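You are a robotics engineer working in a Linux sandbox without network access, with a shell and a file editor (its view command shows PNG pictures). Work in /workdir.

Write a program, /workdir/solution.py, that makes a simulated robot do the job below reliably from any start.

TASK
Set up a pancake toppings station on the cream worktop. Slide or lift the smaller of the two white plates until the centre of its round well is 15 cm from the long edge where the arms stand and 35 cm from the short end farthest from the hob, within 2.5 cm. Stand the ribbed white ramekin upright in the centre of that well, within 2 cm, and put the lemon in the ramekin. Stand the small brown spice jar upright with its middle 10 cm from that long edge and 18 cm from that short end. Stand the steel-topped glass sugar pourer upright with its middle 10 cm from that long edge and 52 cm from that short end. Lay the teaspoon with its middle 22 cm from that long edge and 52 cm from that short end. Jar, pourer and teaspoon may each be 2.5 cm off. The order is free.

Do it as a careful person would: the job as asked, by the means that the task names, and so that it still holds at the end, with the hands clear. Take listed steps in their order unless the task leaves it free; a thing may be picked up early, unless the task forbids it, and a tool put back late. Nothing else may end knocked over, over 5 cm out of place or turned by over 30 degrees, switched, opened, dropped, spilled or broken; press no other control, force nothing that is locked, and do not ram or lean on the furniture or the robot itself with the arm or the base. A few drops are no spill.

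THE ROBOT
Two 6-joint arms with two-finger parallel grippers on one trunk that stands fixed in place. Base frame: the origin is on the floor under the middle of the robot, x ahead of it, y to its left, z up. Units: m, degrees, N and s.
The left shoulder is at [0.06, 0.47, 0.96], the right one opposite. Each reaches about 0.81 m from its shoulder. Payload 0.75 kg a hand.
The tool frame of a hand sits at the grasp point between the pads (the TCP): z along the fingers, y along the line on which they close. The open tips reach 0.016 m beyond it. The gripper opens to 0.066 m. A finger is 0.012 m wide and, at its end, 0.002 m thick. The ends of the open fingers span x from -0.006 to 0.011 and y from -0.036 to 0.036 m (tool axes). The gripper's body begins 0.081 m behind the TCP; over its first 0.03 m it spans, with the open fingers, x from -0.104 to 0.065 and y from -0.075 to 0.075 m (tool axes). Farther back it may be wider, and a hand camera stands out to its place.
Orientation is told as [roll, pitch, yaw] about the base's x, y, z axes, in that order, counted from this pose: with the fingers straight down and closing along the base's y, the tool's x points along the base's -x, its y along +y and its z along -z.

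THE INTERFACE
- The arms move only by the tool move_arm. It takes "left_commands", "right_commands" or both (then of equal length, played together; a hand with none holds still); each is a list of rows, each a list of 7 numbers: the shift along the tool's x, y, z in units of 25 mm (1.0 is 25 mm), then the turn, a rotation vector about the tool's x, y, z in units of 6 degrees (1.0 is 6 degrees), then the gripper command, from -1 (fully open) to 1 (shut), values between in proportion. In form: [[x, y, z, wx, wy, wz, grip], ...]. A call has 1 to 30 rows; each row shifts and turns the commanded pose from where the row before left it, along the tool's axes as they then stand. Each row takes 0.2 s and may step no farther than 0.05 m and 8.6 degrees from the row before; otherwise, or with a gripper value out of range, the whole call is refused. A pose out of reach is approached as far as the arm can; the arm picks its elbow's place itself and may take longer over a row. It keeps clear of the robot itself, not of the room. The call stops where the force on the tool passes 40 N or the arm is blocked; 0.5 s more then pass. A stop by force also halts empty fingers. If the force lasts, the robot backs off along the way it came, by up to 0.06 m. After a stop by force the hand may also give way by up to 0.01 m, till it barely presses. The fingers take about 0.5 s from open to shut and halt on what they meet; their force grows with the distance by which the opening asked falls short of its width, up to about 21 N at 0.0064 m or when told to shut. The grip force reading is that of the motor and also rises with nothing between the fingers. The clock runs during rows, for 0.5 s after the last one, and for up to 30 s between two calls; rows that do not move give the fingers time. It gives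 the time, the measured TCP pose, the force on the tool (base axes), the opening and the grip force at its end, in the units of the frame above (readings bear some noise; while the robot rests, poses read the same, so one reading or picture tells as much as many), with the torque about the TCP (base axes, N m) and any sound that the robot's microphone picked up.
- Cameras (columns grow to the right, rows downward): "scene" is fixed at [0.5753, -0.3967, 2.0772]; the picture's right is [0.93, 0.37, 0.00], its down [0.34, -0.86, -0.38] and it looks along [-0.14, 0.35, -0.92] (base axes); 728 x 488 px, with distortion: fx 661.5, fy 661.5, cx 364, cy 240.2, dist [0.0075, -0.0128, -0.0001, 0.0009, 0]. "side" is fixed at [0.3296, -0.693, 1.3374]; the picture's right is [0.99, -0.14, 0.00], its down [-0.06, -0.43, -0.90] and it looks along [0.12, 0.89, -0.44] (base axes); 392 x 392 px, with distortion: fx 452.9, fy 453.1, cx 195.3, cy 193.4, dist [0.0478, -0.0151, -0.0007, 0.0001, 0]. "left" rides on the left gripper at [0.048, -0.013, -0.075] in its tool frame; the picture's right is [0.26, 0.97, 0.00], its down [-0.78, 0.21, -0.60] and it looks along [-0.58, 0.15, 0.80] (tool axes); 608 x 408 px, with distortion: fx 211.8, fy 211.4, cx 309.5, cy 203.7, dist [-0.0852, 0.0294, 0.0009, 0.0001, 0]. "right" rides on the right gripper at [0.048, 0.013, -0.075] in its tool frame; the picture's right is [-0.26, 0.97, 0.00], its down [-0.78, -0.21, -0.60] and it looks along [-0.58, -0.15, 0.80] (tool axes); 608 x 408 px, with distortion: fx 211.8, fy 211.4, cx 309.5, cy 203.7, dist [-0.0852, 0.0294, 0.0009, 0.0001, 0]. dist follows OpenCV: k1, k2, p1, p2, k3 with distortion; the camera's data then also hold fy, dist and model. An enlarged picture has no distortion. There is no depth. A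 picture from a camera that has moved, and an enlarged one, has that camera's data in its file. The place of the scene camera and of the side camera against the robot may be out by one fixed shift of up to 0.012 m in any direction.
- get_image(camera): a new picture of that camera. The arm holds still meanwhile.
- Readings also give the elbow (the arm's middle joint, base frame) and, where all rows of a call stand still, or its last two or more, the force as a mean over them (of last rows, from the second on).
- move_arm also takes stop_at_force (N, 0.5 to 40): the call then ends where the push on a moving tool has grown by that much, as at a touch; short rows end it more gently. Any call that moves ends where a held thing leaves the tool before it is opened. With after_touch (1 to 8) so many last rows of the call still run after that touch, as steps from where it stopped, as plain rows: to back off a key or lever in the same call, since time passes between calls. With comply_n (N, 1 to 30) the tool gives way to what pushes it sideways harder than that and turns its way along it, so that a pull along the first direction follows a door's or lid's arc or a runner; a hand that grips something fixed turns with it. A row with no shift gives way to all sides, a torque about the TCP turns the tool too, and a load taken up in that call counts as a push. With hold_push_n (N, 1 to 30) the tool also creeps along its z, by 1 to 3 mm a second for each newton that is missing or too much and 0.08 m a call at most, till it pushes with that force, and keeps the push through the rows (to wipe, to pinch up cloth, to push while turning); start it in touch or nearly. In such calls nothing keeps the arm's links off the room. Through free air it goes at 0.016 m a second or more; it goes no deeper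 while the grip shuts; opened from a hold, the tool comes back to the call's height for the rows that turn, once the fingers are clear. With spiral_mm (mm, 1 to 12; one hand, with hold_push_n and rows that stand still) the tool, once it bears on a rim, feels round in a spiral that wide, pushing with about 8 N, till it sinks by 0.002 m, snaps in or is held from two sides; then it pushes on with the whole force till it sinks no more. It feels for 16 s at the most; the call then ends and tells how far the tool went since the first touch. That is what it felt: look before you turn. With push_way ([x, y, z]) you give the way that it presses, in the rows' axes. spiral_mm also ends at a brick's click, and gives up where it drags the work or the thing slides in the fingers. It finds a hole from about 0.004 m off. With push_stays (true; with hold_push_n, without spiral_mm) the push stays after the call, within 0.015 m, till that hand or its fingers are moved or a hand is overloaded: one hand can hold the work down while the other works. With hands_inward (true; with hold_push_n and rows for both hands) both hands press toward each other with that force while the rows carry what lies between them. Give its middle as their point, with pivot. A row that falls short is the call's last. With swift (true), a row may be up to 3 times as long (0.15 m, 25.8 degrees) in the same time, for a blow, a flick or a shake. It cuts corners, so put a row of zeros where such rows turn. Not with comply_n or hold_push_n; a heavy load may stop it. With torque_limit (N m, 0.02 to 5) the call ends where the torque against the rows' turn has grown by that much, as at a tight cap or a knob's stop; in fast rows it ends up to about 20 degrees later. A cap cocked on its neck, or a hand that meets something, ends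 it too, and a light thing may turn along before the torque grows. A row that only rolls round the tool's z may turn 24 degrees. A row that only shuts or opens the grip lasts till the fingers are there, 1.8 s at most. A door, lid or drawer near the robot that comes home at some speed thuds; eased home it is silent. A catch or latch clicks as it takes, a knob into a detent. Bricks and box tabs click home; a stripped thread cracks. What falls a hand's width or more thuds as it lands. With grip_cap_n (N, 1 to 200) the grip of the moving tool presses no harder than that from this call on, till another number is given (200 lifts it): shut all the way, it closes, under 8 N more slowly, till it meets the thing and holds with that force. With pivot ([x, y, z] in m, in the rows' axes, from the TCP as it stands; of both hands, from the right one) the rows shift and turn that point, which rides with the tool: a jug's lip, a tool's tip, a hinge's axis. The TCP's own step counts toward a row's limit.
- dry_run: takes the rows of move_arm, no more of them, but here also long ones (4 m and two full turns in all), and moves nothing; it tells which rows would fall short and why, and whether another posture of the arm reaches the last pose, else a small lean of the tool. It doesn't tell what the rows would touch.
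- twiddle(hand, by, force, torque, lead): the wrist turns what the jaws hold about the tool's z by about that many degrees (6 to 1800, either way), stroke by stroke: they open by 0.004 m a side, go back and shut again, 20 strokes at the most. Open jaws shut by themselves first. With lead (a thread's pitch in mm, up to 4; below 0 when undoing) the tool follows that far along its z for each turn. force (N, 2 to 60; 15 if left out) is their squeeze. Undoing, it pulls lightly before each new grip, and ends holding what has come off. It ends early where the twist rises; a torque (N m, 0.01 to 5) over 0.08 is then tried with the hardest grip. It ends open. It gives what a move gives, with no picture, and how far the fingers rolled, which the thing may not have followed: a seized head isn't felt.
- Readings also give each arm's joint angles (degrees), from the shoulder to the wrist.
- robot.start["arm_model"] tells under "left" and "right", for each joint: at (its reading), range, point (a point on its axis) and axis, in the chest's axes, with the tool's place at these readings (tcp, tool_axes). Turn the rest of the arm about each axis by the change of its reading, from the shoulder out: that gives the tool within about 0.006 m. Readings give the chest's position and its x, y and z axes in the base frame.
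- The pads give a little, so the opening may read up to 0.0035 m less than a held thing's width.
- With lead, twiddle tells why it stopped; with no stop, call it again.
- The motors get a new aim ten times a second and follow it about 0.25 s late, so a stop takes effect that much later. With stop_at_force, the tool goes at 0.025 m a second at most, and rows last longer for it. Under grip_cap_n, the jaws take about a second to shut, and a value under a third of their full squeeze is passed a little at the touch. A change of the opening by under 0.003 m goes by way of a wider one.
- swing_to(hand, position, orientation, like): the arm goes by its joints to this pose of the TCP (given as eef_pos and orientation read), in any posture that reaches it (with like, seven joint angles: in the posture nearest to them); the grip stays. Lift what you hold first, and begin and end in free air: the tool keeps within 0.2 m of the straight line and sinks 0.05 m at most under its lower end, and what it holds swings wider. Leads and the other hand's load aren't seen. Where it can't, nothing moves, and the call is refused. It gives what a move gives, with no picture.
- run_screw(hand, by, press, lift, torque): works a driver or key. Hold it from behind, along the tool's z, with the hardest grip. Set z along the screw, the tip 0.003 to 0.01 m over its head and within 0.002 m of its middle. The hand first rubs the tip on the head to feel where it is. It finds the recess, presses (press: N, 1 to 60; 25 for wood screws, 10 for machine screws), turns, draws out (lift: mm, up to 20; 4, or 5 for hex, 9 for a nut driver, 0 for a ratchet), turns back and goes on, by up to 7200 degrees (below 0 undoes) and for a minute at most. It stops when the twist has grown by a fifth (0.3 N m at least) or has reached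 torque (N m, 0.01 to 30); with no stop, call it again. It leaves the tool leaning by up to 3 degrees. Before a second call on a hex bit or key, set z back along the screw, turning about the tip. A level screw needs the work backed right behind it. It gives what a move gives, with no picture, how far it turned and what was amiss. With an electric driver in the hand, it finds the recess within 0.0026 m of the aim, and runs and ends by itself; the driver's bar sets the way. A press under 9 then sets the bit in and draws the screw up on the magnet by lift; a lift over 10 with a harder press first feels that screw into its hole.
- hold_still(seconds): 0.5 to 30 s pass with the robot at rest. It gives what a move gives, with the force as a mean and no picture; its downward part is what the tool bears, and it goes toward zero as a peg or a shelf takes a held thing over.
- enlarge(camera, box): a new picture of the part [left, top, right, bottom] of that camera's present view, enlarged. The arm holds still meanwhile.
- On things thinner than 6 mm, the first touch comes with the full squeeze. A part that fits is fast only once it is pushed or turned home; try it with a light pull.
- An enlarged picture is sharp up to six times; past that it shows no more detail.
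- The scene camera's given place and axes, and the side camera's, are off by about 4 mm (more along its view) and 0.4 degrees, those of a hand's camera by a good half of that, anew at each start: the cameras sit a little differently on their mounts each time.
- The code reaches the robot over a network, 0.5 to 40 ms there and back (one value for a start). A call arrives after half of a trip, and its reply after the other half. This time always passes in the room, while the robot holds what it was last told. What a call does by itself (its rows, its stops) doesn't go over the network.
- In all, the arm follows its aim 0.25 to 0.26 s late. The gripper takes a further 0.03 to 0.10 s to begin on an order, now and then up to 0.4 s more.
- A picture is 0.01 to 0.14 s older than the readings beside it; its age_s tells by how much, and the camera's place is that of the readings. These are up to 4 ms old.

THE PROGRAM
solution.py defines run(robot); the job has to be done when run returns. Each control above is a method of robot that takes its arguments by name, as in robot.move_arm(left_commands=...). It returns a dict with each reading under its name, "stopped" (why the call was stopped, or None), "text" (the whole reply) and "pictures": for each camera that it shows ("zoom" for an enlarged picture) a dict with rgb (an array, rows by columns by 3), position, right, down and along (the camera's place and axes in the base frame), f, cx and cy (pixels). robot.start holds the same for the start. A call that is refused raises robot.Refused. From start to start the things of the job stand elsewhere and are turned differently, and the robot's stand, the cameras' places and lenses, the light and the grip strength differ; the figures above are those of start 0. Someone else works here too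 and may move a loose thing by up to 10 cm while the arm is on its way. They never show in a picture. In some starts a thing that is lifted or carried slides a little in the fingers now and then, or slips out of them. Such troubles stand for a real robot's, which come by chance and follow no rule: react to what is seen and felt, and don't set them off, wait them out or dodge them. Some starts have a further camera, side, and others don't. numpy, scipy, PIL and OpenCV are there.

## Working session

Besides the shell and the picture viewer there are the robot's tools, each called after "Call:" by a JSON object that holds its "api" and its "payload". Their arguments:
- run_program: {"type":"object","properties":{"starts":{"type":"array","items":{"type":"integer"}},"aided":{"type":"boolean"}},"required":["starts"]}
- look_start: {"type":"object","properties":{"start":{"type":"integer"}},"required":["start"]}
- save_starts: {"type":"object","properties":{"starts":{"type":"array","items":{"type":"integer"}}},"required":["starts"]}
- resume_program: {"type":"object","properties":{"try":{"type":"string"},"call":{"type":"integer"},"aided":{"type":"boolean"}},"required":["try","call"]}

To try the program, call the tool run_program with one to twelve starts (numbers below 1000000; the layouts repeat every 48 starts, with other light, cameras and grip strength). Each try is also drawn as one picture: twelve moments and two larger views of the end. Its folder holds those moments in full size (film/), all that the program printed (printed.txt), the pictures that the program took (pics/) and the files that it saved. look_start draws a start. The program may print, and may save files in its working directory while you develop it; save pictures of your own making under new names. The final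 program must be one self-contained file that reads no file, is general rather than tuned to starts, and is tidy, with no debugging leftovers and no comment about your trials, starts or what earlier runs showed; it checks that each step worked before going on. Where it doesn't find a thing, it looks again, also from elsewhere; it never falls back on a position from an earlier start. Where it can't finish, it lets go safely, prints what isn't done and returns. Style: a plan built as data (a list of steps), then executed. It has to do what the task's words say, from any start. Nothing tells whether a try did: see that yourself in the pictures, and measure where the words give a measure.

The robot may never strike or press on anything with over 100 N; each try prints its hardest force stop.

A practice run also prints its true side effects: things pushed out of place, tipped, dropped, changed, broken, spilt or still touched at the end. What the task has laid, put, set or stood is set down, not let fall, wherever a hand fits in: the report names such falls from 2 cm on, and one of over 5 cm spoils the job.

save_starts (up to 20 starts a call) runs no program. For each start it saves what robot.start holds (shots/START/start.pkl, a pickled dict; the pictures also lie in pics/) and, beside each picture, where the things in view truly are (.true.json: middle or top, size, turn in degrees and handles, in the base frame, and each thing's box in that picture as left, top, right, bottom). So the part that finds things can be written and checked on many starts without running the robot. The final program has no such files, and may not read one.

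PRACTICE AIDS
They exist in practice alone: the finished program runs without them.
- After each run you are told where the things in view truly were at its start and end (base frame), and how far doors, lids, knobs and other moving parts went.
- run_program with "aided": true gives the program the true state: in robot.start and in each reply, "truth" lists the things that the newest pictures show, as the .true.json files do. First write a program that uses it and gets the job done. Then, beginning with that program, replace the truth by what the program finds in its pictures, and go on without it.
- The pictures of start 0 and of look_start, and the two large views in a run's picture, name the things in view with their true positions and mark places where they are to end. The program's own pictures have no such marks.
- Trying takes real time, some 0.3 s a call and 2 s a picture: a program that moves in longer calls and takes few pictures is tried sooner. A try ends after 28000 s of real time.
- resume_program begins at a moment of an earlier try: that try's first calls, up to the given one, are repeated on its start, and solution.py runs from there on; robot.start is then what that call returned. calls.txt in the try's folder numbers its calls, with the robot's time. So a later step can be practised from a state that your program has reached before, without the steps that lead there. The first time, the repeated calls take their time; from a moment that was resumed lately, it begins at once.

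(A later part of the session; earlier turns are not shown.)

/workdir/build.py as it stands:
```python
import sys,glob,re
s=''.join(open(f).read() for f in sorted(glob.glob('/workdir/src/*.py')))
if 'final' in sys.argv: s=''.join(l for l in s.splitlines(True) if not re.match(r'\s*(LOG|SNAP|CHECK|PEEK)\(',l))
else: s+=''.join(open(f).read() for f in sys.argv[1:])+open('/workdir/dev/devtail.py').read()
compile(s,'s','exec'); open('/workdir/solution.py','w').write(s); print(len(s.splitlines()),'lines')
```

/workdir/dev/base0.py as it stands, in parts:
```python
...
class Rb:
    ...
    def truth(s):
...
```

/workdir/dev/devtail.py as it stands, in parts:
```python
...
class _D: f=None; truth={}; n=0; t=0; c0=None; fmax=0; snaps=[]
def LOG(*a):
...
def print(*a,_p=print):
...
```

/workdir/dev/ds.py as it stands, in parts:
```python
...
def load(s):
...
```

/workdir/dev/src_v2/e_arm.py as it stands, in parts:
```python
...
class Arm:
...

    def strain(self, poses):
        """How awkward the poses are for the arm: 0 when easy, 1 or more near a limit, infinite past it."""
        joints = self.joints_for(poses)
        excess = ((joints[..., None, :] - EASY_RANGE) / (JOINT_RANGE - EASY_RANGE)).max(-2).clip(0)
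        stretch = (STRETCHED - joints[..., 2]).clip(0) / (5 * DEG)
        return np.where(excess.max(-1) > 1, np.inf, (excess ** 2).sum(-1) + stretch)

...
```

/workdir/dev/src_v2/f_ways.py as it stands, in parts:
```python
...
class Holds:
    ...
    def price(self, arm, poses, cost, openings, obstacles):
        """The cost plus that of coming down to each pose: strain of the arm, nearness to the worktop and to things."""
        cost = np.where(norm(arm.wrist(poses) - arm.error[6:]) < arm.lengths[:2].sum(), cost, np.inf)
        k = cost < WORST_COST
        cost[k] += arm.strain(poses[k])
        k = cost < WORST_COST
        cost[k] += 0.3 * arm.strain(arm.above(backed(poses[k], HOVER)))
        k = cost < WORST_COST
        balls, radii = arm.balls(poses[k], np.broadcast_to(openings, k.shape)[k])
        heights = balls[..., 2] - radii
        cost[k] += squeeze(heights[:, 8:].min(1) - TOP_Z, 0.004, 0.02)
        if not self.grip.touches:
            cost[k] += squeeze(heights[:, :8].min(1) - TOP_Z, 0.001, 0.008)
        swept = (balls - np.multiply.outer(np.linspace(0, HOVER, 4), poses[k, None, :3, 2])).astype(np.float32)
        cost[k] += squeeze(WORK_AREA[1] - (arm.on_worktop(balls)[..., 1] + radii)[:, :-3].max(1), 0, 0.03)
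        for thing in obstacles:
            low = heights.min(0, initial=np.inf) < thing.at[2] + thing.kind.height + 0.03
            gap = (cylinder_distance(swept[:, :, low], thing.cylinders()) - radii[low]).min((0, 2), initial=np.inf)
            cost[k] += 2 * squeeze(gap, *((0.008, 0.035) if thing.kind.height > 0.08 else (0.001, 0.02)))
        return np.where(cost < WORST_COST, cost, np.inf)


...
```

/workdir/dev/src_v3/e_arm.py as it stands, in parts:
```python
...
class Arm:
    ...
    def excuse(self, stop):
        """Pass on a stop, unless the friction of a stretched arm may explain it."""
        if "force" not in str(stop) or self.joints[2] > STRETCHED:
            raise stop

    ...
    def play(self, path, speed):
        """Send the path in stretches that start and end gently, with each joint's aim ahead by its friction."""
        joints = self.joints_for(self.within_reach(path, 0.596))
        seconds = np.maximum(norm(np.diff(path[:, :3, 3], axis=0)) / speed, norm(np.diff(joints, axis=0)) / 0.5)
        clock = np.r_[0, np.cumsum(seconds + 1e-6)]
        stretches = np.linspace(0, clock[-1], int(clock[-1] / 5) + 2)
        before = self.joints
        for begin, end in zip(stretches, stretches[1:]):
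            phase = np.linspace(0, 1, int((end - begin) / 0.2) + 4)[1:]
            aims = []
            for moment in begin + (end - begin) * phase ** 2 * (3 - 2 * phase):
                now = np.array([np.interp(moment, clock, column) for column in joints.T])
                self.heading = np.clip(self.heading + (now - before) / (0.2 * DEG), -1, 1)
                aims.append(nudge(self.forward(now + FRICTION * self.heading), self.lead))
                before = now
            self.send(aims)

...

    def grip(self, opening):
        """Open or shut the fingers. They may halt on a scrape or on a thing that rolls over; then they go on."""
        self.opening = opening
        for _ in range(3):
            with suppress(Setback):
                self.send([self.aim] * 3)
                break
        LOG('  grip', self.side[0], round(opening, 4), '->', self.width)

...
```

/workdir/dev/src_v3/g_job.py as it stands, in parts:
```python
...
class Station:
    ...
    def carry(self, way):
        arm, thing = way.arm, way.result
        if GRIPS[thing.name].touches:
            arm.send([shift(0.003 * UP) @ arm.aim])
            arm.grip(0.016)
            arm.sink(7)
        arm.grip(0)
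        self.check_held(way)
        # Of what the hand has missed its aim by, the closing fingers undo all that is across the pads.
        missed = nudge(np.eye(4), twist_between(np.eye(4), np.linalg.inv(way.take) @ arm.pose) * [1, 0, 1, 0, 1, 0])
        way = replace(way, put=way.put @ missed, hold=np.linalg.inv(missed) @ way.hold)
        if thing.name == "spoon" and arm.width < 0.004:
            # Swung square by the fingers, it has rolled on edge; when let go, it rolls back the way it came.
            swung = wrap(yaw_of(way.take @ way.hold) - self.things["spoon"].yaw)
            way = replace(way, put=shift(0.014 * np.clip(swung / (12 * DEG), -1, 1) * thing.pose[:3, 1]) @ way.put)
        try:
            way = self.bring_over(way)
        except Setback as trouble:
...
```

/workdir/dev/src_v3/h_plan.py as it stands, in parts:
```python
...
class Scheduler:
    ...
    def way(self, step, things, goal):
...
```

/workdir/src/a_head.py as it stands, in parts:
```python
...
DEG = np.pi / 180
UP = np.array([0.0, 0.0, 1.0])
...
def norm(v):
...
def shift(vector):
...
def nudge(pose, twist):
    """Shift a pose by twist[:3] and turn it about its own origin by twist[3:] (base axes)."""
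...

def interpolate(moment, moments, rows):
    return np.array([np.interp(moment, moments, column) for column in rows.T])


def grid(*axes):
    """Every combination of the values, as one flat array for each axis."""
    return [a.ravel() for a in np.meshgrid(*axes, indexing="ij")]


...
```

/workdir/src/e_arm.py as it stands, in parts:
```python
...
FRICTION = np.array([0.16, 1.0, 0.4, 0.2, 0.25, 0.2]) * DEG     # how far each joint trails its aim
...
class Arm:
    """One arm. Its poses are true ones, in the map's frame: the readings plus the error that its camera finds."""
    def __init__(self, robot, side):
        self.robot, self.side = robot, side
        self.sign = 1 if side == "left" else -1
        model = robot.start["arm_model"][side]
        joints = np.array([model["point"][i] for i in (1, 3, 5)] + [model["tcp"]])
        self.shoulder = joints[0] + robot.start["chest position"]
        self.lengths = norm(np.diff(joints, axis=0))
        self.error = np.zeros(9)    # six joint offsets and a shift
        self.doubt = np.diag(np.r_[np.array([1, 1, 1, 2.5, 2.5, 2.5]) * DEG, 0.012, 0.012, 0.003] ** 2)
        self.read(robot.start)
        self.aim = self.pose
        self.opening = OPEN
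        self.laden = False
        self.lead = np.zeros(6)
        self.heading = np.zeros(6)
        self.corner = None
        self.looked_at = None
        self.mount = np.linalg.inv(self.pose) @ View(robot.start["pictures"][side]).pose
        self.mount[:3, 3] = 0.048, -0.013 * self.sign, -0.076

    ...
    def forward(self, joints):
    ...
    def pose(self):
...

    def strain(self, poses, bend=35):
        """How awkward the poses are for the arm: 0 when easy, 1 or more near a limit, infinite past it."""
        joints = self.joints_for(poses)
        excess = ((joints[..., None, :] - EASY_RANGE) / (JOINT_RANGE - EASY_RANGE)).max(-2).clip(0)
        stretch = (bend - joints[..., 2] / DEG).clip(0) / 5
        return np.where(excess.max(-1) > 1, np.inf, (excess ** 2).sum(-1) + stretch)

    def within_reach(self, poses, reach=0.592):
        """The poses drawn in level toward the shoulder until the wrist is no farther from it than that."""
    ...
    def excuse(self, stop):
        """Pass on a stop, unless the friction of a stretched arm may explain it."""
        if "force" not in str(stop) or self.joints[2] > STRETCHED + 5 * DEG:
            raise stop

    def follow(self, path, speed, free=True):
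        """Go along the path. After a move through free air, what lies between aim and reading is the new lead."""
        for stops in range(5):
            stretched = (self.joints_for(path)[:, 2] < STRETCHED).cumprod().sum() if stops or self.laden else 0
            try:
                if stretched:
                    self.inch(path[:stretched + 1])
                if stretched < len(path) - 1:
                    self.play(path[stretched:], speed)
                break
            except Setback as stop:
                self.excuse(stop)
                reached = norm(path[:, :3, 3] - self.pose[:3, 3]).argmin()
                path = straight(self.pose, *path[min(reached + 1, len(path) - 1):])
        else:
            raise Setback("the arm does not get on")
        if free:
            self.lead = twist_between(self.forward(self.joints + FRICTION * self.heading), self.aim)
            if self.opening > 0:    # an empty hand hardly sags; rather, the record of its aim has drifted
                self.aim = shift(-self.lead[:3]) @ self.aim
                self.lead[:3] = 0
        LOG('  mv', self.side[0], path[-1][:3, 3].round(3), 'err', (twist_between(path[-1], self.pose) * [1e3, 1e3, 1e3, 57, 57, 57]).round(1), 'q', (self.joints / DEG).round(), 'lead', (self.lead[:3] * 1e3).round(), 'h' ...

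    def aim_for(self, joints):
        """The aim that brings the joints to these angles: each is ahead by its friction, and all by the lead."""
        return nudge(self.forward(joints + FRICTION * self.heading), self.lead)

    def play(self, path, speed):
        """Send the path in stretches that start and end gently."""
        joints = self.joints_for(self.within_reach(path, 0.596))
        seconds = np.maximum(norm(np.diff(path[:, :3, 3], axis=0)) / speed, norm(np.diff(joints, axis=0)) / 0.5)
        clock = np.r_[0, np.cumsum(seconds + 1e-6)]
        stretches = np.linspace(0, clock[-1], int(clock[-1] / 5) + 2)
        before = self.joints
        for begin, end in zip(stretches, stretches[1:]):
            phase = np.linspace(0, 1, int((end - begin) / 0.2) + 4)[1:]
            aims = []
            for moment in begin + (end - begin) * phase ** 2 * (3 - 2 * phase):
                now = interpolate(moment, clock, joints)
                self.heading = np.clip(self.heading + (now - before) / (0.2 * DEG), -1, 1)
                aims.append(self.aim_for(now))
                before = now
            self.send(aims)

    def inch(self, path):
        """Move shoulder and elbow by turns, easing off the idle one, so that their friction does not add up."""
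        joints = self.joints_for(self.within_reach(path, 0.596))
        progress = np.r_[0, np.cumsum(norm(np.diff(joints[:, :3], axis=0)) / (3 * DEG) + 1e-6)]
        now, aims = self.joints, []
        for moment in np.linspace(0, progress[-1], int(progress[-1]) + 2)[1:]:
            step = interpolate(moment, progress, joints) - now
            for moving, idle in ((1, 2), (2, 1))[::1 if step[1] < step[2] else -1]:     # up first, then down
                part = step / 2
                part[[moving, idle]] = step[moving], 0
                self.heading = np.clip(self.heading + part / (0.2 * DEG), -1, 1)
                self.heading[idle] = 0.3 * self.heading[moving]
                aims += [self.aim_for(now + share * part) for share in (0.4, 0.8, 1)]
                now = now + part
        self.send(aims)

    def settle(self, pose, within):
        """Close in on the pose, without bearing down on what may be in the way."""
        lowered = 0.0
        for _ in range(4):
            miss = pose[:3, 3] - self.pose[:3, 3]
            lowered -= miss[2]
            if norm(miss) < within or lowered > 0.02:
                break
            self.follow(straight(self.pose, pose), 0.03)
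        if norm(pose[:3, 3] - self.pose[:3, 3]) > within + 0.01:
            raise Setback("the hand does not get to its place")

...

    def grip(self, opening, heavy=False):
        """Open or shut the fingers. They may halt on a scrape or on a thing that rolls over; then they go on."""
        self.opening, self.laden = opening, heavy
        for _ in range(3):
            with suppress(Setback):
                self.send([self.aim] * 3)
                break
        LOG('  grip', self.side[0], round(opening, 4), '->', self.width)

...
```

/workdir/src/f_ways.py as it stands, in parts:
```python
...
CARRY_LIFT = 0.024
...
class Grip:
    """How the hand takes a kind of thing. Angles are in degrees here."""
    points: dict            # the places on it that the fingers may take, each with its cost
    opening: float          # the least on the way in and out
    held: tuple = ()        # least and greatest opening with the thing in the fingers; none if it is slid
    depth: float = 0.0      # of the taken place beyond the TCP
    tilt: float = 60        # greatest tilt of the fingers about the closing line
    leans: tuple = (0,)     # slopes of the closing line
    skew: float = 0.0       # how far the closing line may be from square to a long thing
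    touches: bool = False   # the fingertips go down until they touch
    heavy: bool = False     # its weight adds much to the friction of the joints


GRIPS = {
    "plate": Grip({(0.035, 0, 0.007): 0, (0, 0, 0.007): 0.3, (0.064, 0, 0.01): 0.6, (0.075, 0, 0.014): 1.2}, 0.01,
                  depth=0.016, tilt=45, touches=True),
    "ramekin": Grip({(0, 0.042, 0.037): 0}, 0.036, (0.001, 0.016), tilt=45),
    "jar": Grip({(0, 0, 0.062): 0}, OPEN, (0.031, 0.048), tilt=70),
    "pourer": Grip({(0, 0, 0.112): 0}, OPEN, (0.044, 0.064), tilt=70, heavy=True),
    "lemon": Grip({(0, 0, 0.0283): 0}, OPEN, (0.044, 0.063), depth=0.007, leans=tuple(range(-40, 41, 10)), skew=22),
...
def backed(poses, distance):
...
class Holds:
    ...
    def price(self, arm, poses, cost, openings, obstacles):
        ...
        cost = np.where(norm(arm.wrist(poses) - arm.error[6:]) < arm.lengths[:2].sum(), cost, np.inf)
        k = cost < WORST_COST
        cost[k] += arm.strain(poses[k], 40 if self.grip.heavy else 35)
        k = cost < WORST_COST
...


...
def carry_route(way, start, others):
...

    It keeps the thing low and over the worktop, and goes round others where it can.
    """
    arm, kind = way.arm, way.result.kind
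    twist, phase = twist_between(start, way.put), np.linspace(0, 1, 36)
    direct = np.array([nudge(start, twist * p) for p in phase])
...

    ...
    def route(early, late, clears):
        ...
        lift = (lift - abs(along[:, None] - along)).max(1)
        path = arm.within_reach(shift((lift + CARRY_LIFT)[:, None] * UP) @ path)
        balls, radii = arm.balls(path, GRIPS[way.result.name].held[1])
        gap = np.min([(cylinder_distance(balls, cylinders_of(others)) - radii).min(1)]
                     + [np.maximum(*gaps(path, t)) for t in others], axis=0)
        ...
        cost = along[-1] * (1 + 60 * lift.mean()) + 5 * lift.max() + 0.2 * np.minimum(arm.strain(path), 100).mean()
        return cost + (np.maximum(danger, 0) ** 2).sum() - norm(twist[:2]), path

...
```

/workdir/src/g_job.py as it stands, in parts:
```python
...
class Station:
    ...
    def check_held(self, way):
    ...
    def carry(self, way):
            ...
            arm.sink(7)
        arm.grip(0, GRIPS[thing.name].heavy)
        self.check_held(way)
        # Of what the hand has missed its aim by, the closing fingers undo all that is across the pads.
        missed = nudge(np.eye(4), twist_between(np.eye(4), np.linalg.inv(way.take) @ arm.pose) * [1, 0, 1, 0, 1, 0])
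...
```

```bash
cd /workdir && W=170 ./lg '019_start31' 'mv|STOP|peek|grip' 120 136;  W=170 ./lg '019_start34' 'mv|STOP|peek|grip' 106 122; W=170 ./lg '019_start1' 'mv|STOP|peek|grip' 116 131
```

```text
== runs/019_start31
120 mv l [0.638 0.161 0.983] err [-0.6 0.4 -0.6 -0.3 -0 0.3] q [-27 -41 46 -10 46 15] lead [0 0 0] h [1 -1] F [-22 11 -2]
122 mv l [0.641 0.158 0.979] err [-0.2 -0.1 0.3 0.2 0.1 -0.3] q [-27 -40 45 -10 47 15] lead [0 0 0] h [1 -1] F [-24 13 -4]
123 mv l [0.65 0.15 0.964] err [0.6 -0.5 -1 0.2 -0.2 0.2] q [-28 -36 41 -9 46 14] lead [0 0 0] h [1 -1] F [-22 13 -3]
124 peek pourer [0.645, 0.144, 0.917] tilt 0 yaw 60.0 [0.85, 0.985] hand [0.65 0.141 0.963] w 0.066
125 grip l 0 -> 0.053
126 mv l [0.652 0.148 0.987] err [-1.4 -0.4 -4.1 0.1 0.8 0] q [-28 -36 36 -9 51 13] lead [1 0 4] h [-0.9 -0.3] F [-4 3 -8]
127 peek pourer [0.644, 0.142, 0.937] tilt 1 yaw 60.0 [0.869, 1.005] hand [0.65 0.139 0.983] w 0.053
128 STOPPED [-14.5, 8.2, -6.0] [-2.1, -1.9, -2.5] row 10 (left hand): the force on the tool passed its limit at 40 N 
129 STOPPED [-10.3, 5.1, -4.1] [-1.4, -1.9, -2.1] row 4 (left hand): the force on the tool passed its limit at 40 N 
130 STOPPED [-26.2, 14.1, -9.4] [-2.0, -1.9, -1.1] row 11 (left hand): the force on the tool passed its limit at 40 N 
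131 STOPPED [-1.8, 0.8, -1.6] [-0.1, -0.3, -1.0] row 12 (left hand): the force on the tool passed its limit at 40 N 
132 STOPPED [-2.8, 2.0, -2.4] [-1.4, -1.1, -1.4] row 15 (left hand): the force on the tool passed its limit at 40 N 
133 mv l [0.641 0.145 0.967] err [0.9 -0.1 -3.9 -0.7 -1.1 0.4] q [-28 -38 43 -9 46 15] lead [1 0 4] h [0 0.1] contact F [23 -12 6]
135 grip l 0.066 -> 0.066
136 mv l [0.605 0.176 1.021] err [-0.5 3.4 -4.2 -0.2 -1.3 -0.1] q [-27 -52 58 -10 44 18] lead [0 0 0] h [-1 1] F [19 -11 -1]
== runs/019_start34
106 mv l [0.672 0.242 0.978] err [-1.6 -0 -1.3 0.2 0.1 -0.2] q [-16 -40 47 -24 45 38] lead [0 0 0] h [1 -1] F [-25 6 -4]
107 mv l [0.683 0.233 0.964] err [0 0.3 -0.1 -0.1 0.2 -0.5] q [-16 -36 42 -24 45 37] lead [0 0 0] h [1 -1] F [-26 7 -3]
108 peek pourer [0.691, 0.234, 0.917] tilt 0 yaw 56.0 [0.85, 0.985] hand [0.693 0.233 0.964] w 0.0659
109 grip l 0 -> 0.0532
110 mv l [0.684 0.232 0.988] err [0.5 -0.2 -7 0.1 0.5 0.3] q [-16 -36 38 -21 49 34] lead [-1 0 7] h [-1 -0.3] F [20 -5 -2]
111 mv l [0.684 0.232 0.988] err [-0.9 -0.8 -7 0.5 0.5 -0.5] q [-16 -36 38 -21 49 35] lead [0 1 14] h [-0.2 -0.6] F [14 -4 -2]
112 mv l [0.684 0.232 0.988] err [0 -0.3 -3.9 0.1 0.6 0.1] q [-16 -36 38 -21 49 34] lead [0 1 18] h [-0.3 -1] F [-9 1 -11]
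113 peek pourer [0.692, 0.233, 0.938] tilt 1 yaw 56.0 [0.87, 1.005] hand [0.694 0.232 0.984] w 0.0532
114 STOPPED [-27.5, 7.6, -9.4] [0.2, -1.4, -0.1] row 11 (left hand): the force on the tool passed its limit at 40 N 
115 STOPPED [-3.4, -0.1, -1.0] [0.0, 0.6, -0.7] row 3 (left hand): the force on the tool passed its limit at 40 N 
116 STOPPED [0.0, -1.3, -0.9] [0.6, 0.3, -0.2] row 3 (left hand): the force on the tool passed its limit at 40 N 
117 STOPPED [-0.7, 0.7, -0.2] [-0.3, 0.8, -1.0] row 7 (left hand): the force on the tool passed its limit at 40 N 
120 mv l [0.605 0.233 0.99] err [0.9 1.9 1.2 0.4 -1.9 0.5] q [-17 -53 67 -32 40 51] lead [-1 -0 16] h [-1 1] F [25 -7 -4]
121 peek pourer [0.615, 0.236, 0.945] tilt 2 yaw 49.0 [0.876, 1.014] hand [0.615 0.235 0.992] w 0.0532
122 mv l [0.531 0.212 1.005] err [-1.7 -0 2.9 0.2 -0.6 -0] q [-21 -64 81 -37 40 59] lead [1 -0 14] h [-1 1] F [22 -7 -3]
== runs/019_start1
117 mv l [0.661 0.139 0.978] err [-1.1 0.2 -0.1 0.1 0 -0.1] q [-26 -40 47 -15 40 17] lead [0 0 0] h [1 -1] F [-23 11 -3]
118 mv l [0.672 0.13 0.964] err [0.4 -0.7 1.3 0.1 0 -0.3] q [-26 -35 41 -14 41 16] lead [0 0 0] h [1 -1] F [-26 13 -4]
119 peek pourer [0.662, 0.139, 0.917] tilt 0 yaw -176.0 [0.85, 0.985] hand [0.665 0.137 0.965] w 0.066
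120 grip l 0 -> 0.0537
121 mv l [0.673 0.13 0.99] err [-1.1 -0.1 -11.4 0.5 0.8 0] q [-26 -35 37 -13 45 15] lead [1 0 11] h [-0.9 -0.3] F [6 -4 -8]
122 mv l [0.673 0.13 0.99] err [0.2 0.2 -0.8 0.2 0.4 0] q [-26 -35 36 -13 46 15] lead [1 -0 12] h [-1 -0.3] F [3 -1 -7]
123 peek pourer [0.662, 0.139, 0.941] tilt 0 yaw -176.0 [0.873, 1.009] hand [0.665 0.137 0.988] w 0.0537
124 STOPPED [-8.5, 4.2, -3.8] [0.8, 0.6, 2.6] row 11 (left hand): the force on the tool passed its limit at 40 N 
125 STOPPED [7.9, -4.7, 1.6] [0.9, 1.7, 2.2] row 3 (left hand): the force on the tool passed its limit at 40 N 
126 STOPPED [8.7, -3.9, 1.3] [-0.3, 0.8, 1.0] row 3 (left hand): the force on the tool passed its limit at 40 N 
127 STOPPED [-4.5, 1.7, -1.5] [0.8, 1.3, 1.8] row 6 (left hand): the force on the tool passed its limit at 40 N 
128 STOPPED [15.6, -7.7, 6.2] [-0.2, 0.9, 2.1] row 4 (left hand): the force on the tool passed its limit at 40 N 
129 mv l [0.672 0.135 0.965] err [2.2 -0.7 0.1 -0.3 -1.2 0.4] q [-26 -36 42 -13 40 16] lead [1 -0 12] h [0 0.1] contact F [27 -13 2]
131 grip l 0.066 -> 0.066
```

```bash
cd /workdir && cat > dev/e5.py <<'E'
def rep(arm,s):
    T=_D.truth['pourer']; F=np.array(_D.last['left_contact_force']); c,n=np.cos(arm.joints[0]),np.sin(arm.joints[0])
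    LOG(s,'q',(arm.joints/DEG).round(1)[[1,2,4]],'raw',np.array(_D.last['left_joint angles'])[[1,3,5]],'Fr',round(F[0]*c+F[1]*n),round(F[2]))
def run(robot):
    s0=pickle.load(open('/workdir/shots/31/start.pkl','rb')); robot.start={**s0,**{k:v for k,v in robot.start.items() if k!='pictures'}}
    arm=Arm(robot,'left'); arm.opening=0; _D.c0=None
    robot.get_image(camera='scene')
    arm.heading=np.array([-1,1,-1,1,-1,-1.]); arm.aim=arm.aim_for(arm.joints)
    a=arm.joints.copy(); a0=a.copy()
    def mv(d,speed=.04):
        nonlocal a
        d=np.array(d)*DEG; d=np.array([0,d[0],d[1],0,-d.sum(),0])
        try: arm.play(arm.forward(np.linspace(a,a+d,5)),speed); a=a+d
        except Setback: a=arm.joints.copy()
        rep(arm,f'{(d[1:3]/DEG).round(1)} want {(a/DEG).round(1)[[1,2,4]]} h {arm.heading[1:3].round(1)}')
    arm.lead[2]=0.008
    for k in range(5):
        mv([-2.5,-1]); mv([.5,4.6])
    robot.get_image(camera='scene'); LOG(_D.truth['pourer'])
E
python3 build.py dev/e5.py
```

```text
1554 lines
```

Call:
{"api": "resume_program", "payload": {"try": "019_start31", "call": 125, "aided": true}}

```text
start 31: the program ran to its end; ended at 215 s after 12 calls; force stops 2, the hardest at 40 N; side effects: sugar is still touched; sugar does not stay where it was left; picture: runs/020_start31/film.png
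truly, at the start (base frame, m): side plate middle [0.41, 0.05, 0.86], turned 180.0 degrees; island worktop top [0.68, 0.4, 0.85], turned 180.0 degrees; ramekin middle [0.408, -0.353, 0.873], turned -111.0 degrees; spice jar middle [0.502, -0.195, 0.9], turned 152.0 degrees; sugar pourer middle [0.645, 0.144, 0.917], turned 60.0 degrees; lemon middle [0.696, -0.261, 0.878], turned -15.0 degrees; teaspoon middle [0.54, 0.036, 0.857], turned -90.0 degrees; lid middle [0.502, -0.195, 0.944], turned 152.0 degrees
truly, at the end (base frame, m): side plate middle [0.449, -0.051, 0.86], turned 173.0 degrees; island worktop top [0.68, 0.4, 0.85], turned 180.0 degrees; ramekin middle [0.408, -0.353, 0.873], turned -111.0 degrees; spice jar middle [0.502, -0.195, 0.9], turned 152.0 degrees; sugar pourer middle [0.604, 0.162, 0.925], turned 60.0 degrees; lemon middle [0.696, -0.261, 0.878], turned -15.0 degrees; teaspoon middle [0.523, 0.113, 0.857], turned -82.0 degrees; dinner plate middle [0.705, 0.4, 0.861], turned 180.0 degrees; lid middle [0.502, -0.195, 0.944], turned 152.0 degrees; batter bottle middle [0.405, 0.515, 0.956], turned 162.0 degrees; bottle cap middle [0.405, 0.515, 1.056], turned 162.0 degrees
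```

```bash
cd /workdir && W=190 ./lg '020*' .
```

```text
== runs/020_start31
2 MOVED pourer [-11 4 3] to [0.635, 0.147, 0.921] yaw 60.0 60.0 tilt 3
2 [-2.5 -1] want [-38.5 39.5 49.9] h [-1 -1] q [-36.2 38.9 51.5] raw [42.6 50 51.6] Fr 19 -14
3 STOPPED [-19.3, 10.7, -8.2] [-2.3, -1.9, -2.4] row 3 (left hand): the force on the tool passed its limit at 40 N 
3 [0.5 4.6] want [-36.4 39.6 50.9] h [1 1] q [-36.4 39.6 50.9] raw [42.4 50.8 51] Fr -22 -8
4 MOVED pourer [-8 2 13] to [0.626, 0.149, 0.932] yaw 59.0 59.0 tilt 5
4 [-2.5 -1] want [-38.9 38.6 54.4] h [-1 -1] q [-36.5 36.5 56.2] raw [42.3 47.7 56.3] Fr 27 -7
5 STOPPED [-23.1, 12.5, -9.7] [-1.8, -1.9, -1.2] row 2 (left hand): the force on the tool passed its limit at 40 N 
5 [0.5 4.6] want [-36.5 37.1 56.4] h [1 1] q [-36.5 37.1 56.4] raw [42.3 48.2 56.6] Fr -26 -10
6 MOVED pourer [-10 3 20] to [0.614, 0.153, 0.948] yaw 59.0 58.0 tilt 7
6 [-2.5 -1] want [-39 36.1 59.9] h [-1 -1] q [-38.1 35.8 60.4] raw [40.6 47.2 60.4] Fr 17 -8
7 MOVED pourer [2 1 -23] to [0.616, 0.154, 0.925] yaw 58.0 59.0 tilt 7
7 [0.5 4.6] want [-38.5 40.7 54.8] h [1 1] q [-38.3 40.6 55.5] raw [40.4 51.8 55.5] Fr 10 3
8 MOVED pourer [-8 4 21] to [0.608, 0.158, 0.946] yaw 59.0 58.0 tilt 7
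8 [-2.5 -1] want [-41 39.7 58.3] h [-1 -1] q [-40.4 40.2 58.5] raw [38.4 51.4 58.5] Fr 7 -12
9 MOVED pourer [3 1 -19] to [0.611, 0.159, 0.927] yaw 58.0 59.0 tilt 7
9 [0.5 4.6] want [-40.5 44.3 53.2] h [1 1] q [-40.4 44 53.9] raw [38.4 55.3 54] Fr -4 -1
10 MOVED pourer [-7 2 20] to [0.604, 0.161, 0.947] yaw 59.0 59.0 tilt 7
10 [-2.5 -1] want [-43 43.3 56.7] h [-1 -1] q [-42.1 43.1 57] raw [36.7 54.4 57] Fr 13 -11
11 MOVED pourer [0 1 -22] to [0.604, 0.162, 0.925] yaw 59.0 60.0 tilt 6
11 [0.5 4.6] want [-42.5 47.9 51.6] h [1 1] q [-42.4 47.9 51.9] raw [36.4 59.1 52] Fr 7 2
12 {'name': 'sugar pourer', 'centre': [0.604, 0.162, 0.925], 'size': [0.068, 0.068, 0.135], 'yaw': 60.0, 'tilt': 6, 'foot_top_z': [0.854, 0.997]}
```

```bash
cd /workdir && cat > dev/pq.py <<'E'
import glob,re,sys,numpy as np
R=[]
for d in sorted(glob.glob('runs/01[0-6]*')):
    cur=None
    try: L=open(d+'/log.txt').readlines()
    except: continue
    for i,l in enumerate(L):
        if ' STEP ' in l: cur=l.split()[3]
        if cur=='pourer' and ' grip l 0 ' in l:
            for j in range(i+1,len(L)):
                if ' grip ' in L[j]: break
            seg=L[i+1:j]; k=next((k for k,x in enumerate(seg) if 'look' in x),0)
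            ms=[m for m in (re.search(r'mv (\w) \[(.*?)\].* q \[(.*?)\] lead \[(.*?)\]',x) for x in seg[:k]) if m]
            if not ms: continue
            m=ms[-1]; p=np.array(m[2].split(),float); q=np.array(m[3].split(),float)*np.pi/180
            rw=.306*np.cos(q[1])+.3*np.cos(q[1]+q[2]); rt=np.hypot(p[0]-.06,p[1]-.47)
            R.append((round(.6*rw+.4*rt,3),round(rw,3),round(rt,3),sum('STOPPED' in x and 'force' in x for x in seg)))
print(' | '.join(f'{a*1e3:.0f} {b*1e3:.0f} {c*1e3:.0f}:{n}' for a,b,c,n in sorted(R) if a>.53))
E
python3 dev/pq.py
```

```text
545 520 582:0 | 546 512 596:0 | 554 516 610:0 | 559 523 612:0 | 562 520 625:0 | 568 526 632:0 | 569 523 638:0 | 578 530 651:1 | 578 531 649:1 | 582 533 655:0 | 582 534 653:0 | 585 533 661:0 | 588 533 671:16 | 589 537 668:4 | 591 537 672:9 | 593 533 683:0 | 595 536 683:0 | 595 544 670:0 | 596 538 684:0 | 597 535 691:4 | 597 541 681:1 | 603 548 687:1 | 604 542 697:10 | 604 545 693:9 | 607 550 691:1 | 609 547 703:11 | 610 550 700:2 | 622 557 721:21 | 627 564 723:23
```

```bash
cd /workdir && python3 - <<'E'
import sys; sys.path.append('dev'); from ed import *
sub('e','        for stops in range(5):','            except Setback as stop:\n                self.excuse(stop)\n                reached','''        for _ in range(4):
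            try:
                self.play(path, speed)
                break
''')
rep('e','''                self.excuse(stop)
                reached''','''                self.excuse(stop)
                self.lead[:3] /= 2
                speed = min(speed, 0.025)
                reached''')
sub('e','    def inch(self','    def settle(self','')
rep('e','''    def aim_for(self, joints):
        """The aim that brings the joints to these angles: each is ahead by its friction, and all by the lead."""
        return nudge(self.forward(joints + FRICTION * self.heading), self.lead)

    def play(self, path, speed):
        """Send the path in stretches that start and end gently."""''','''    def play(self, path, speed):
        """Send the path in stretches that start and end gently, with each joint's aim ahead by its friction."""''')
rep('e','aims.append(self.aim_for(now))','aims.append(nudge(self.forward(now + FRICTION * self.heading), self.lead))')
rep('e','now = interpolate(moment, clock, joints)','now = np.array([np.interp(moment, clock, column) for column in joints.T])')
sub('a','def interpolate(','def grid(','')
rep('e','        self.laden = False\n','')
rep('e','STRETCHED + 5 * DEG:','STRETCHED:')
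rep('e','self.opening, self.laden = opening, heavy','self.opening = opening')
rep('e','def grip(self, opening, heavy=False):','def grip(self, opening):')
rep('e','def strain(self, poses, bend=35):','def strain(self, poses):')
rep('e','(bend - joints','(35 - joints')
rep('f','arm.strain(poses[k], 40 if self.grip.heavy else 35)','arm.strain(poses[k])')
rep('f','''    heavy: bool = False     # its weight adds much to the friction of the joints''','''    sag: float = 0.0        # of the arm under its weight
    lift_reach: float = 1   # with the hand's body farther out than this, the shoulder cannot lift it''')
rep('f','tilt=70, heavy=True)','tilt=70, sag=0.012, lift_reach=0.578)')
rep('g','arm.grip(0, GRIPS[thing.name].heavy)\n        self.check_held(way)\n','arm.grip(0)\n        self.check_held(way)\n        arm.lead[2] += GRIPS[thing.name].sag\n')
rep('f','''    It keeps the thing low and over the worktop, and goes round others where it can.
    """
    arm, kind = way.arm, way.result.kind
''','''    It keeps the thing low and over the worktop, and goes round others where it can. A thing that is
    too far out to be lifted is drawn along the worktop until it is near enough.
    """
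    arm, kind, grip = way.arm, way.result.kind, GRIPS[way.result.name]
''')
rep('f','''        path = arm.within_reach(shift((lift + CARRY_LIFT)[:, None] * UP) @ path)
        balls, radii = arm.balls(path, GRIPS[way.result.name].held[1])
''','''        spare = grip.lift_reach - norm(backed(path, 0.12)[:, :2, 3] - arm.shoulder[:2])
        path = arm.within_reach(shift(np.clip(1.2 * spare, 0, lift + CARRY_LIFT)[:, None] * UP) @ path)
        balls, radii = arm.balls(path, grip.held[1])
''')
rep('f','''        return cost + (np.maximum''','''        cost += 6 * along[-1] * (spare < 0).mean()
        return cost + (np.maximum''')
E
export OMP_NUM_THREADS=1; python3 dev/p1.py pourer 1 15 16 26 29 31 34; python3 build.py dev/e6.py; cat dev/e6.py
```

```text
1  pla* l0.1 spo l0.8 pla r0.3 pou l1.4 ram r0.5 jar r0.0 lem r1.0  9.2
    pourer left cost 1.4 to [0.1  0.52] skew 40 x 10 op 66 | tilt 45 lean 0 q[-26 -34  40 -15  42  21] | tilt 45 lean 0 q[-30 -75 105 -53  35  78]
15  pla* l0.1 spo* r1.6 spo l3.0 pla r0.3 pou l2.1 ram r0.3 jar r0.0 lem r1.1  11.4
    pourer left cost 2.1 to [0.1  0.52] skew 10 x 15 op 66 | tilt 60 lean 0 q[-36 -30  40  47  32 -56] | tilt 60 lean 0 q[ -64  -35   48   60   86 -104]
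16  spo* r1.2 pla r0.1 spo r3.3 pou l2.0 ram r0.3 jar r0.0 lem r0.9  13.9
    pourer left cost 2.0 to [0.1  0.52] skew 20 x 13 op 66 | tilt 50 lean 0 q[-34 -31  36  18  37 -24] | tilt 50 lean 0 q[-60 -64  92  60  35 -83]
26  pla* r0.3 spo l1.3 pla r0.3 pou l0.5 ram r0.5 jar r0.0 lem r2.6  3.5
    pourer left cost 0.5 to [0.1  0.52] skew 20 x 11 op 66 | tilt 35 lean 0 q[-25 -39  44   4  50  -6] | tilt 35 lean 0 q[-42 -64  86   2  34  -4]
29  pla r0.2 pou l1.1 spo l1.7 ram r0.3 jar r0.1 lem r1.1  1.7
    pourer left cost 1.1 to [0.1  0.52] skew 40 x 10 op 66 | tilt 45 lean 0 q[-27 -35  40 -14  41  20] | tilt 45 lean 0 q[-37 -71  99 -49  31  69]
31  pla* r0.1 spo l1.0 pla r0.2 pou l0.9 ram r0.4 jar r0.0 lem r1.1  6.4
    pourer left cost 0.9 to [0.1  0.52] skew 40 x 10 op 66 | tilt 40 lean 0 q[-27 -36  40 -12  47  18] | tilt 40 lean 0 q[-38 -70  95 -37  35  57]
34  pla* l0.0 spo l0.9 pla l0.5 pou l1.0 ram r0.5 jar r0.1 lem r2.3  9.2
    pourer left cost 1.0 to [0.1  0.52] skew 10 x 12 op 66 | tilt 40 lean 0 q[-23 -35  38  11  48 -18] | tilt 40 lean 0 q[-49 -76 104  37  31 -56]
1514 lines
PLAN[:]=[p for p in PLAN if p.name in('plate','pourer')]
```

Call:
{"api": "run_program", "payload": {"starts": [1,15,16,34], "aided": true}}

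```text
start 1: the program ran to its end; ended at 148 s after 69 calls; force stops 0; side effects: none; picture: runs/021_start1/film.png
truly, at the start (base frame, m): side plate middle [0.41, 0.1, 0.86], turned 180.0 degrees; island worktop top [0.68, 0.45, 0.85], turned 180.0 degrees; ramekin middle [0.356, -0.259, 0.873], turned -2.0 degrees; spice jar middle [0.52, -0.187, 0.9], turned -85.0 degrees; sugar pourer middle [0.662, 0.139, 0.917], turned -176.0 degrees; lemon middle [0.526, -0.284, 0.878], turned 46.0 degrees; teaspoon middle [0.556, 0.087, 0.857], turned -90.0 degrees; lid middle [0.52, -0.187, 0.944], turned -85.0 degrees
truly, at the end (base frame, m): side plate middle [0.379, 0.32, 0.86], turned 169.0 degrees; island worktop top [0.68, 0.45, 0.85], turned 180.0 degrees; ramekin middle [0.356, -0.259, 0.873], turned -2.0 degrees; spice jar middle [0.52, -0.187, 0.9], turned -85.0 degrees; sugar pourer middle [0.401, 0.162, 0.917], turned 154.0 degrees; lemon middle [0.526, -0.284, 0.878], turned 46.0 degrees; teaspoon middle [0.556, 0.087, 0.857], turned -90.0 degrees; lid middle [0.52, -0.187, 0.944], turned -85.0 degrees
Not done: the plate is not at its place.

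start 15: the program ran to its end; ended at 108 s after 68 calls; force stops 0; side effects: none; picture: runs/021_start15/film.png
truly, at the start (base frame, m): side plate middle [0.46, 0.0, 0.86], turned -180.0 degrees; island worktop top [0.73, 0.35, 0.85], turned -180.0 degrees; ramekin middle [0.422, -0.298, 0.873], turned -42.0 degrees; spice jar middle [0.49, -0.409, 0.9], turned 62.0 degrees; sugar pourer middle [0.68, 0.11, 0.917], turned -160.0 degrees; lemon middle [0.636, -0.346, 0.878], turned -97.0 degrees; teaspoon middle [0.616, -0.149, 0.857], turned -90.0 degrees; lid middle [0.49, -0.409, 0.944], turned 62.0 degrees
truly, at the end (base frame, m): side plate middle [0.502, -0.096, 0.86], turned -179.0 degrees; island worktop top [0.73, 0.35, 0.85], turned -180.0 degrees; ramekin middle [0.422, -0.298, 0.873], turned -42.0 degrees; spice jar middle [0.49, -0.409, 0.9], turned 62.0 degrees; sugar pourer middle [0.451, 0.078, 0.917], turned 131.0 degrees; lemon middle [0.636, -0.346, 0.878], turned -97.0 degrees; teaspoon middle [0.616, -0.149, 0.857], turned -90.0 degrees; bottle cap middle [0.455, 0.465, 1.056], turned 162.0 degrees; lid middle [0.49, -0.409, 0.944], turned 62.0 degrees; batter bottle middle [0.455, 0.465, 0.956], turned 162.0 degrees

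start 16: the program ran to its end; ended at 204 s after 97 calls; force stops 0; side effects: none; picture: runs/021_start16/film.png
truly, at the start (base frame, m): side plate middle [0.41, 0.0, 0.86], turned -180.0 degrees; island worktop top [0.68, 0.35, 0.85], turned -180.0 degrees; ramekin middle [0.349, -0.402, 0.873], turned 21.0 degrees; spice jar middle [0.518, -0.308, 0.9], turned -172.0 degrees; sugar pourer middle [0.664, 0.101, 0.917], turned -101.0 degrees; lemon middle [0.701, -0.289, 0.878], turned 10.0 degrees; teaspoon middle [0.548, -0.137, 0.857], turned -90.0 degrees; lid middle [0.518, -0.308, 0.944], turned -172.0 degrees; bottle cap middle [0.405, 0.465, 1.056], turned 162.0 degrees
truly, at the end (base frame, m): side plate middle [0.424, 0.232, 0.86], turned 179.0 degrees; island worktop top [0.68, 0.35, 0.85], turned -180.0 degrees; ramekin middle [0.349, -0.402, 0.873], turned 21.0 degrees; spice jar middle [0.518, -0.308, 0.9], turned -172.0 degrees; sugar pourer middle [0.404, 0.073, 0.917], turned -101.0 degrees; lemon middle [0.701, -0.289, 0.878], turned 10.0 degrees; teaspoon middle [0.548, -0.137, 0.857], turned -90.0 degrees; bottle cap middle [0.405, 0.465, 1.056], turned 162.0 degrees; batter bottle middle [0.405, 0.465, 0.956], turned 162.0 degrees; lid middle [0.518, -0.308, 0.944], turned -172.0 degrees
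Not done: the plate is not at its place.

start 34: the program ran to its end; ended at 190 s after 80 calls; force stops 0; side effects: none; picture: runs/021_start34/film.png
truly, at the start (base frame, m): side plate middle [0.41, 0.1, 0.86], turned 180.0 degrees; island worktop top [0.68, 0.45, 0.85], turned 180.0 degrees; ramekin middle [0.335, -0.267, 0.873], turned -87.0 degrees; spice jar middle [0.606, -0.201, 0.9], turned -74.0 degrees; sugar pourer middle [0.691, 0.234, 0.917], turned 56.0 degrees; lemon middle [0.606, -0.074, 0.878], turned 100.0 degrees; teaspoon middle [0.542, 0.021, 0.857], turned -90.0 degrees; lid middle [0.606, -0.201, 0.944], turned -74.0 degrees
truly, at the end (base frame, m): side plate middle [0.501, 0.308, 0.86], turned -178.0 degrees; island worktop top [0.68, 0.45, 0.85], turned 180.0 degrees; ramekin middle [0.335, -0.267, 0.873], turned -87.0 degrees; spice jar middle [0.606, -0.201, 0.9], turned -74.0 degrees; sugar pourer middle [0.401, 0.167, 0.917], turned 21.0 degrees; lemon middle [0.606, -0.074, 0.878], turned 100.0 degrees; teaspoon middle [0.542, 0.021, 0.857], turned -90.0 degrees
Not done: the plate is not at its place.
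```

```bash
cd /workdir; ./sm '021*' x; python3 dev/st.py '021*'; cat > pl <<'E'
#!/bin/bash
# held-phase log of a thing
for d in runs/$1; do echo "== $d"; awk -v n=$2 '$3=="STEP"{c=$4} $3=="grip"{if(h&&c==n)print; h=($5=="0")} h&&c==n' $d/log.txt | grep -E "${3:-mv|STOP|peek|in hand|route|sunk}" | sed -E 's/^ *([0-9]+) +[0-9]+ /\1 /; s/  */ /g; s/\. / /g; s/\[ /[/g; s/\.? ?\]/]/g; s/stopped in //; s/\(the readings.*//; s/; the commanded pose.*//; s/ hand \[.*//' | cut -c1-${W:-200}; done
E
chmod +x pl; ./pl '021*' pourer 'mv|STOP|peek' | head -90
```

```text
021_1 12:plaL 36:pouL 
    RESULT pla 328 jar 121 pou 8 spo 90 ram 579 lem 172 z 0.878
021_15 12:plaR 35:pouL 
    RESULT pla 4 jar 145 pou 8 spo 224 ram 217 lem 219 z 0.878
021_16 12:plaL 36:plaL 59:pouL 
    RESULT pla 333 jar 124 pou 5 spo 209 ram 638 lem 370 z 0.878
021_34 12:plaL <17 pla 67 57 0> !unseen 23:plaL 46:pouL 
    RESULT pla 312 jar 208 pou 3 spo 151 ram 598 lem 333 z 0.878
== runs/021_start1
49 mv l [0.672 0.13 0.963] err [-1.2 -0.1 0.8 0.4 1.1 -0.1] q [-26 -35 39 -14 43 15] lead [1 0 11] h [1 -1] F [-29 14 -6]
50 peek pourer [0.66, 0.139, 0.919] tilt 1 yaw -176.0 [0.851, 0.987]
51 mv l [0.605 0.165 1.01] err [3.2 1.4 -3 -0.1 0.4 -0.3] q [-23 -52 61 -26 42 33] lead [-2 -1 14] h [-1 1] F [25 -12 -4]
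52 peek pourer [0.597, 0.174, 0.961] tilt 1 yaw 176.0 [0.893, 1.029]
53 mv l [0.538 0.168 1.008] err [-0.5 0.3 5.6 0 -0.4 0.1] q [-25 -63 78 -34 40 45] lead [-1 -2 9] h [-1 1] F [21 -9 -3]
54 peek pourer [0.528, 0.176, 0.968] tilt 1 yaw 169.0 [0.9, 1.036]
55 mv l [0.471 0.166 0.99] err [-2.1 0.3 4 0.2 -0.6 -0.1] q [-27 -72 94 -43 36 59] lead [1 -2 5] h [-1 1] F [18 -7 -5]
56 peek pourer [0.459, 0.173, 0.949] tilt 1 yaw 161.0 [0.88, 1.017]
57 mv l [0.408 0.163 0.99] err [-0.6 -0.2 6.2 -0.3 -0.4 -0] q [-30 -79 103 -47 37 67] lead [1 -2 -2] h [-1 1] F [16 -8 -6]
58 peek pourer [0.399, 0.169, 0.95] tilt 2 yaw 154.0 [0.881, 1.019]
59 mv l [0.409 0.159 0.984] err [0.8 1.2 0.7 -0.3 -0.3 0.1] q [-31 -77 103 -49 36 69] lead [1 -3 -2] h [1 1] F [1 2 4]
60 mv l [0.409 0.159 0.972] err [0.2 0.1 -0.8 -0.2 0 -0.1] q [-31 -76 105 -52 34 72] lead [1 -3 -2] h [1 1] contact F [2 1 2]
63 peek pourer [0.401, 0.162, 0.918] tilt 0 yaw 154.0 [0.85, 0.986]
== runs/021_start15
48 mv l [0.683 0.108 0.964] err [-0.9 -0.6 0.8 0.7 0.8 -0.2] q [-25 -29 37 -40 35 52] lead [1 0 11] h [1 -1] F [-19 9 -3]
49 peek pourer [0.679, 0.11, 0.918] tilt 1 yaw -160.0 [0.85, 0.986]
50 mv l [0.598 0.15 0.989] err [2.5 2.3 -5.9 0.1 0.4 0.4] q [-18 -42 57 -60 55 86] lead [-2 -2 17] h [-1 1] F [26 -8 -7]
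51 peek pourer [0.597, 0.154, 0.937] tilt 1 yaw 177.0 [0.869, 1.005]
52 mv l [0.527 0.115 0.986] err [-0.7 -0.2 14.2 -0 -1.4 -0.2] q [-21 -42 54 -59 73 96] lead [-1 -2 3] h [1 -1] F [-10 4 -3]
53 mv l [0.527 0.115 0.986] err [-1.5 -1.7 -0.9 -0 0.2 -0.3] q [-22 -40 54 -60 73 96] lead [0 -0 4] h [1 1] F [2 0 2]
54 peek pourer [0.522, 0.113, 0.938] tilt 1 yaw 153.0 [0.869, 1.006]
55 mv l [0.455 0.08 0.989] err [1.8 0.2 2 0.2 -0.1 0.3] q [-27 -37 47 -57 88 101] lead [-2 -0 2] h [1 -1] F [-23 12 -6]
56 peek pourer [0.454, 0.081, 0.943] tilt 1 yaw 131.0 [0.875, 1.011]
57 mv l [0.454 0.079 0.985] err [-0.5 0.7 -0.7 0.2 -0.1 -0.3] q [-27 -37 48 -57 88 102] lead [-1 -1 3] h [1 1] F [4 -1 1]
58 mv l [0.454 0.079 0.973] err [-0.3 0.1 0.4 0 -0.1 0.2] q [-27 -37 50 -58 86 104] lead [-1 -1 3] h [1 1] contact F [3 -0 2]
61 peek pourer [0.451, 0.078, 0.918] tilt 0 yaw 131.0 [0.85, 0.985]
== runs/021_start16
76 mv l [0.669 0.099 0.965] err [-1.7 1.3 0.3 0.5 1 0.2] q [-33 -30 33 14 42 -23] lead [2 -1 12] h [1 -1] F [-27 17 -5]
77 peek pourer [0.662, 0.101, 0.918] tilt 1 yaw -100.0 [0.85, 0.986]
78 mv l [0.595 0.135 0.988] err [3.3 1.5 -4.6 0.5 0.7 0.3] q [-35 -50 64 22 32 -32] lead [-1 -2 16] h [-1 1] F [23 -15 -5]
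79 peek pourer [0.592, 0.138, 0.936] tilt 1 yaw -100.0 [0.868, 1.004]
80 mv l [0.536 0.101 0.988] err [-0.3 -0.7 3.4 0 -0.6 0.2] q [-43 -55 72 34 33 -49] lead [-1 -2 13] h [-1 1] F [19 -16 -7]
81 peek pourer [0.531, 0.102, 0.944] tilt 1 yaw -100.0 [0.875, 1.012]
82 mv l [0.472 0.063 0.988] err [0.5 0.8 3.8 0.1 -0.3 -0.2] q [-52 -58 77 43 37 -62] lead [-1 -3 9] h [-1 1] F [15 -16 -8]
83 peek pourer [0.47, 0.066, 0.943] tilt 1 yaw -101.0 [0.875, 1.012]
84 mv l [0.403 0.072 0.988] err [-0.3 -0.6 4 -0.2 -0.5 0.3] q [-59 -66 89 51 39 -76] lead [-1 -2 5] h [-1 1] F [12 -17 -6]
85 peek pourer [0.402, 0.072, 0.944] tilt 2 yaw -101.0 [0.875, 1.012]
86 mv l [0.403 0.072 0.984] err [-2.4 -1 3.2 -0.3 -0.2 -0.2] q [-59 -66 90 51 38 -76] lead [1 -1 2] h [1 1] F [0 -2 1]
87 mv l [0.403 0.072 0.984] err [0.6 0.5 1.4 -0.4 -0.1 -0.1] q [-59 -66 90 51 37 -76] lead [1 -1 1] h [1 0.2] F [-4 5 -1]
88 mv l [0.403 0.072 0.972] err [1.3 1.2 1 0.1 -0.1 -0] q [-59 -65 91 53 37 -78] lead [1 -1 1] h [1 1] contact F [2 -2 3]
91 peek pourer [0.403, 0.073, 0.918] tilt 1 yaw -101.0 [0.85, 0.986]
== runs/021_start34
59 mv l [0.683 0.234 0.963] err [0.2 -0.6 2.5 0.3 0.8 -0.2] q [-19 -34 36 -8 51 15] lead [-0 0 10] h [1 -1] F [-30 11 -10]
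60 peek pourer [0.691, 0.234, 0.92] tilt 1 yaw 55.0 [0.852, 0.988]
61 mv l [0.612 0.2 0.989] err [1.5 1.5 -5.4 0.6 0.5 0.1] q [-23 -47 56 -11 46 21] lead [-2 -1 15] h [-1 1] F [28 -11 -3]
62 peek pourer [0.621, 0.202, 0.938] tilt 1 yaw 48.0 [0.87, 1.006]
63 mv l [0.542 0.152 1.004] err [-1.6 -1.6 2.9 0.4 -0.3 -0.3] q [-31 -57 66 -12 44 22] lead [-0 0 12] h [-1 1] F [15 -9 -7]
64 peek pourer [0.548, 0.15, 0.962] tilt 1 yaw 35.0 [0.894, 1.03]
65 mv l [0.46 0.138 0.99] err [1.8 1.7 7.5 -0.5 -0.5 0.2] q [-36 -67 84 -17 36 30] lead [-2 -1 4] h [-1 1] F [17 -12 -3]
66 mv l [0.46 0.138 0.99] err [-1.9 0.2 3.3 0 -0.5 -0.1] q [-36 -67 85 -17 36 29] lead [-0 -2 1] h [1 1] F [3 -1 2]
67 peek pourer [0.466, 0.136, 0.948] tilt 1 yaw 28.0 [0.88, 1.016]
68 mv l [0.389 0.169 0.991] err [0.1 -0.6 2.7 -0.1 -0.1 0.1] q [-36 -79 101 -26 35 43] lead [-0 -1 -2] h [-1 1] F [14 -10 -4]
69 peek pourer [0.397, 0.166, 0.946] tilt 0 yaw 21.0 [0.878, 1.014]
70 mv l [0.39 0.169 0.986] err [-1.1 1.5 1.4 -0.1 0 0] q [-35 -79 102 -27 34 45] lead [1 -3 -3] h [1 1] F [0 -1 3]
71 mv l [0.39 0.169 0.974] err [1 0.3 0.3 0.1 -0.1 0] q [-36 -77 102 -29 32 47] lead [1 -3 -3] h [1 1] contact F [2 -0 3]
75 peek pourer [0.401, 0.167, 0.918] tilt 0 yaw 21.0 [0.85, 0.985]
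```

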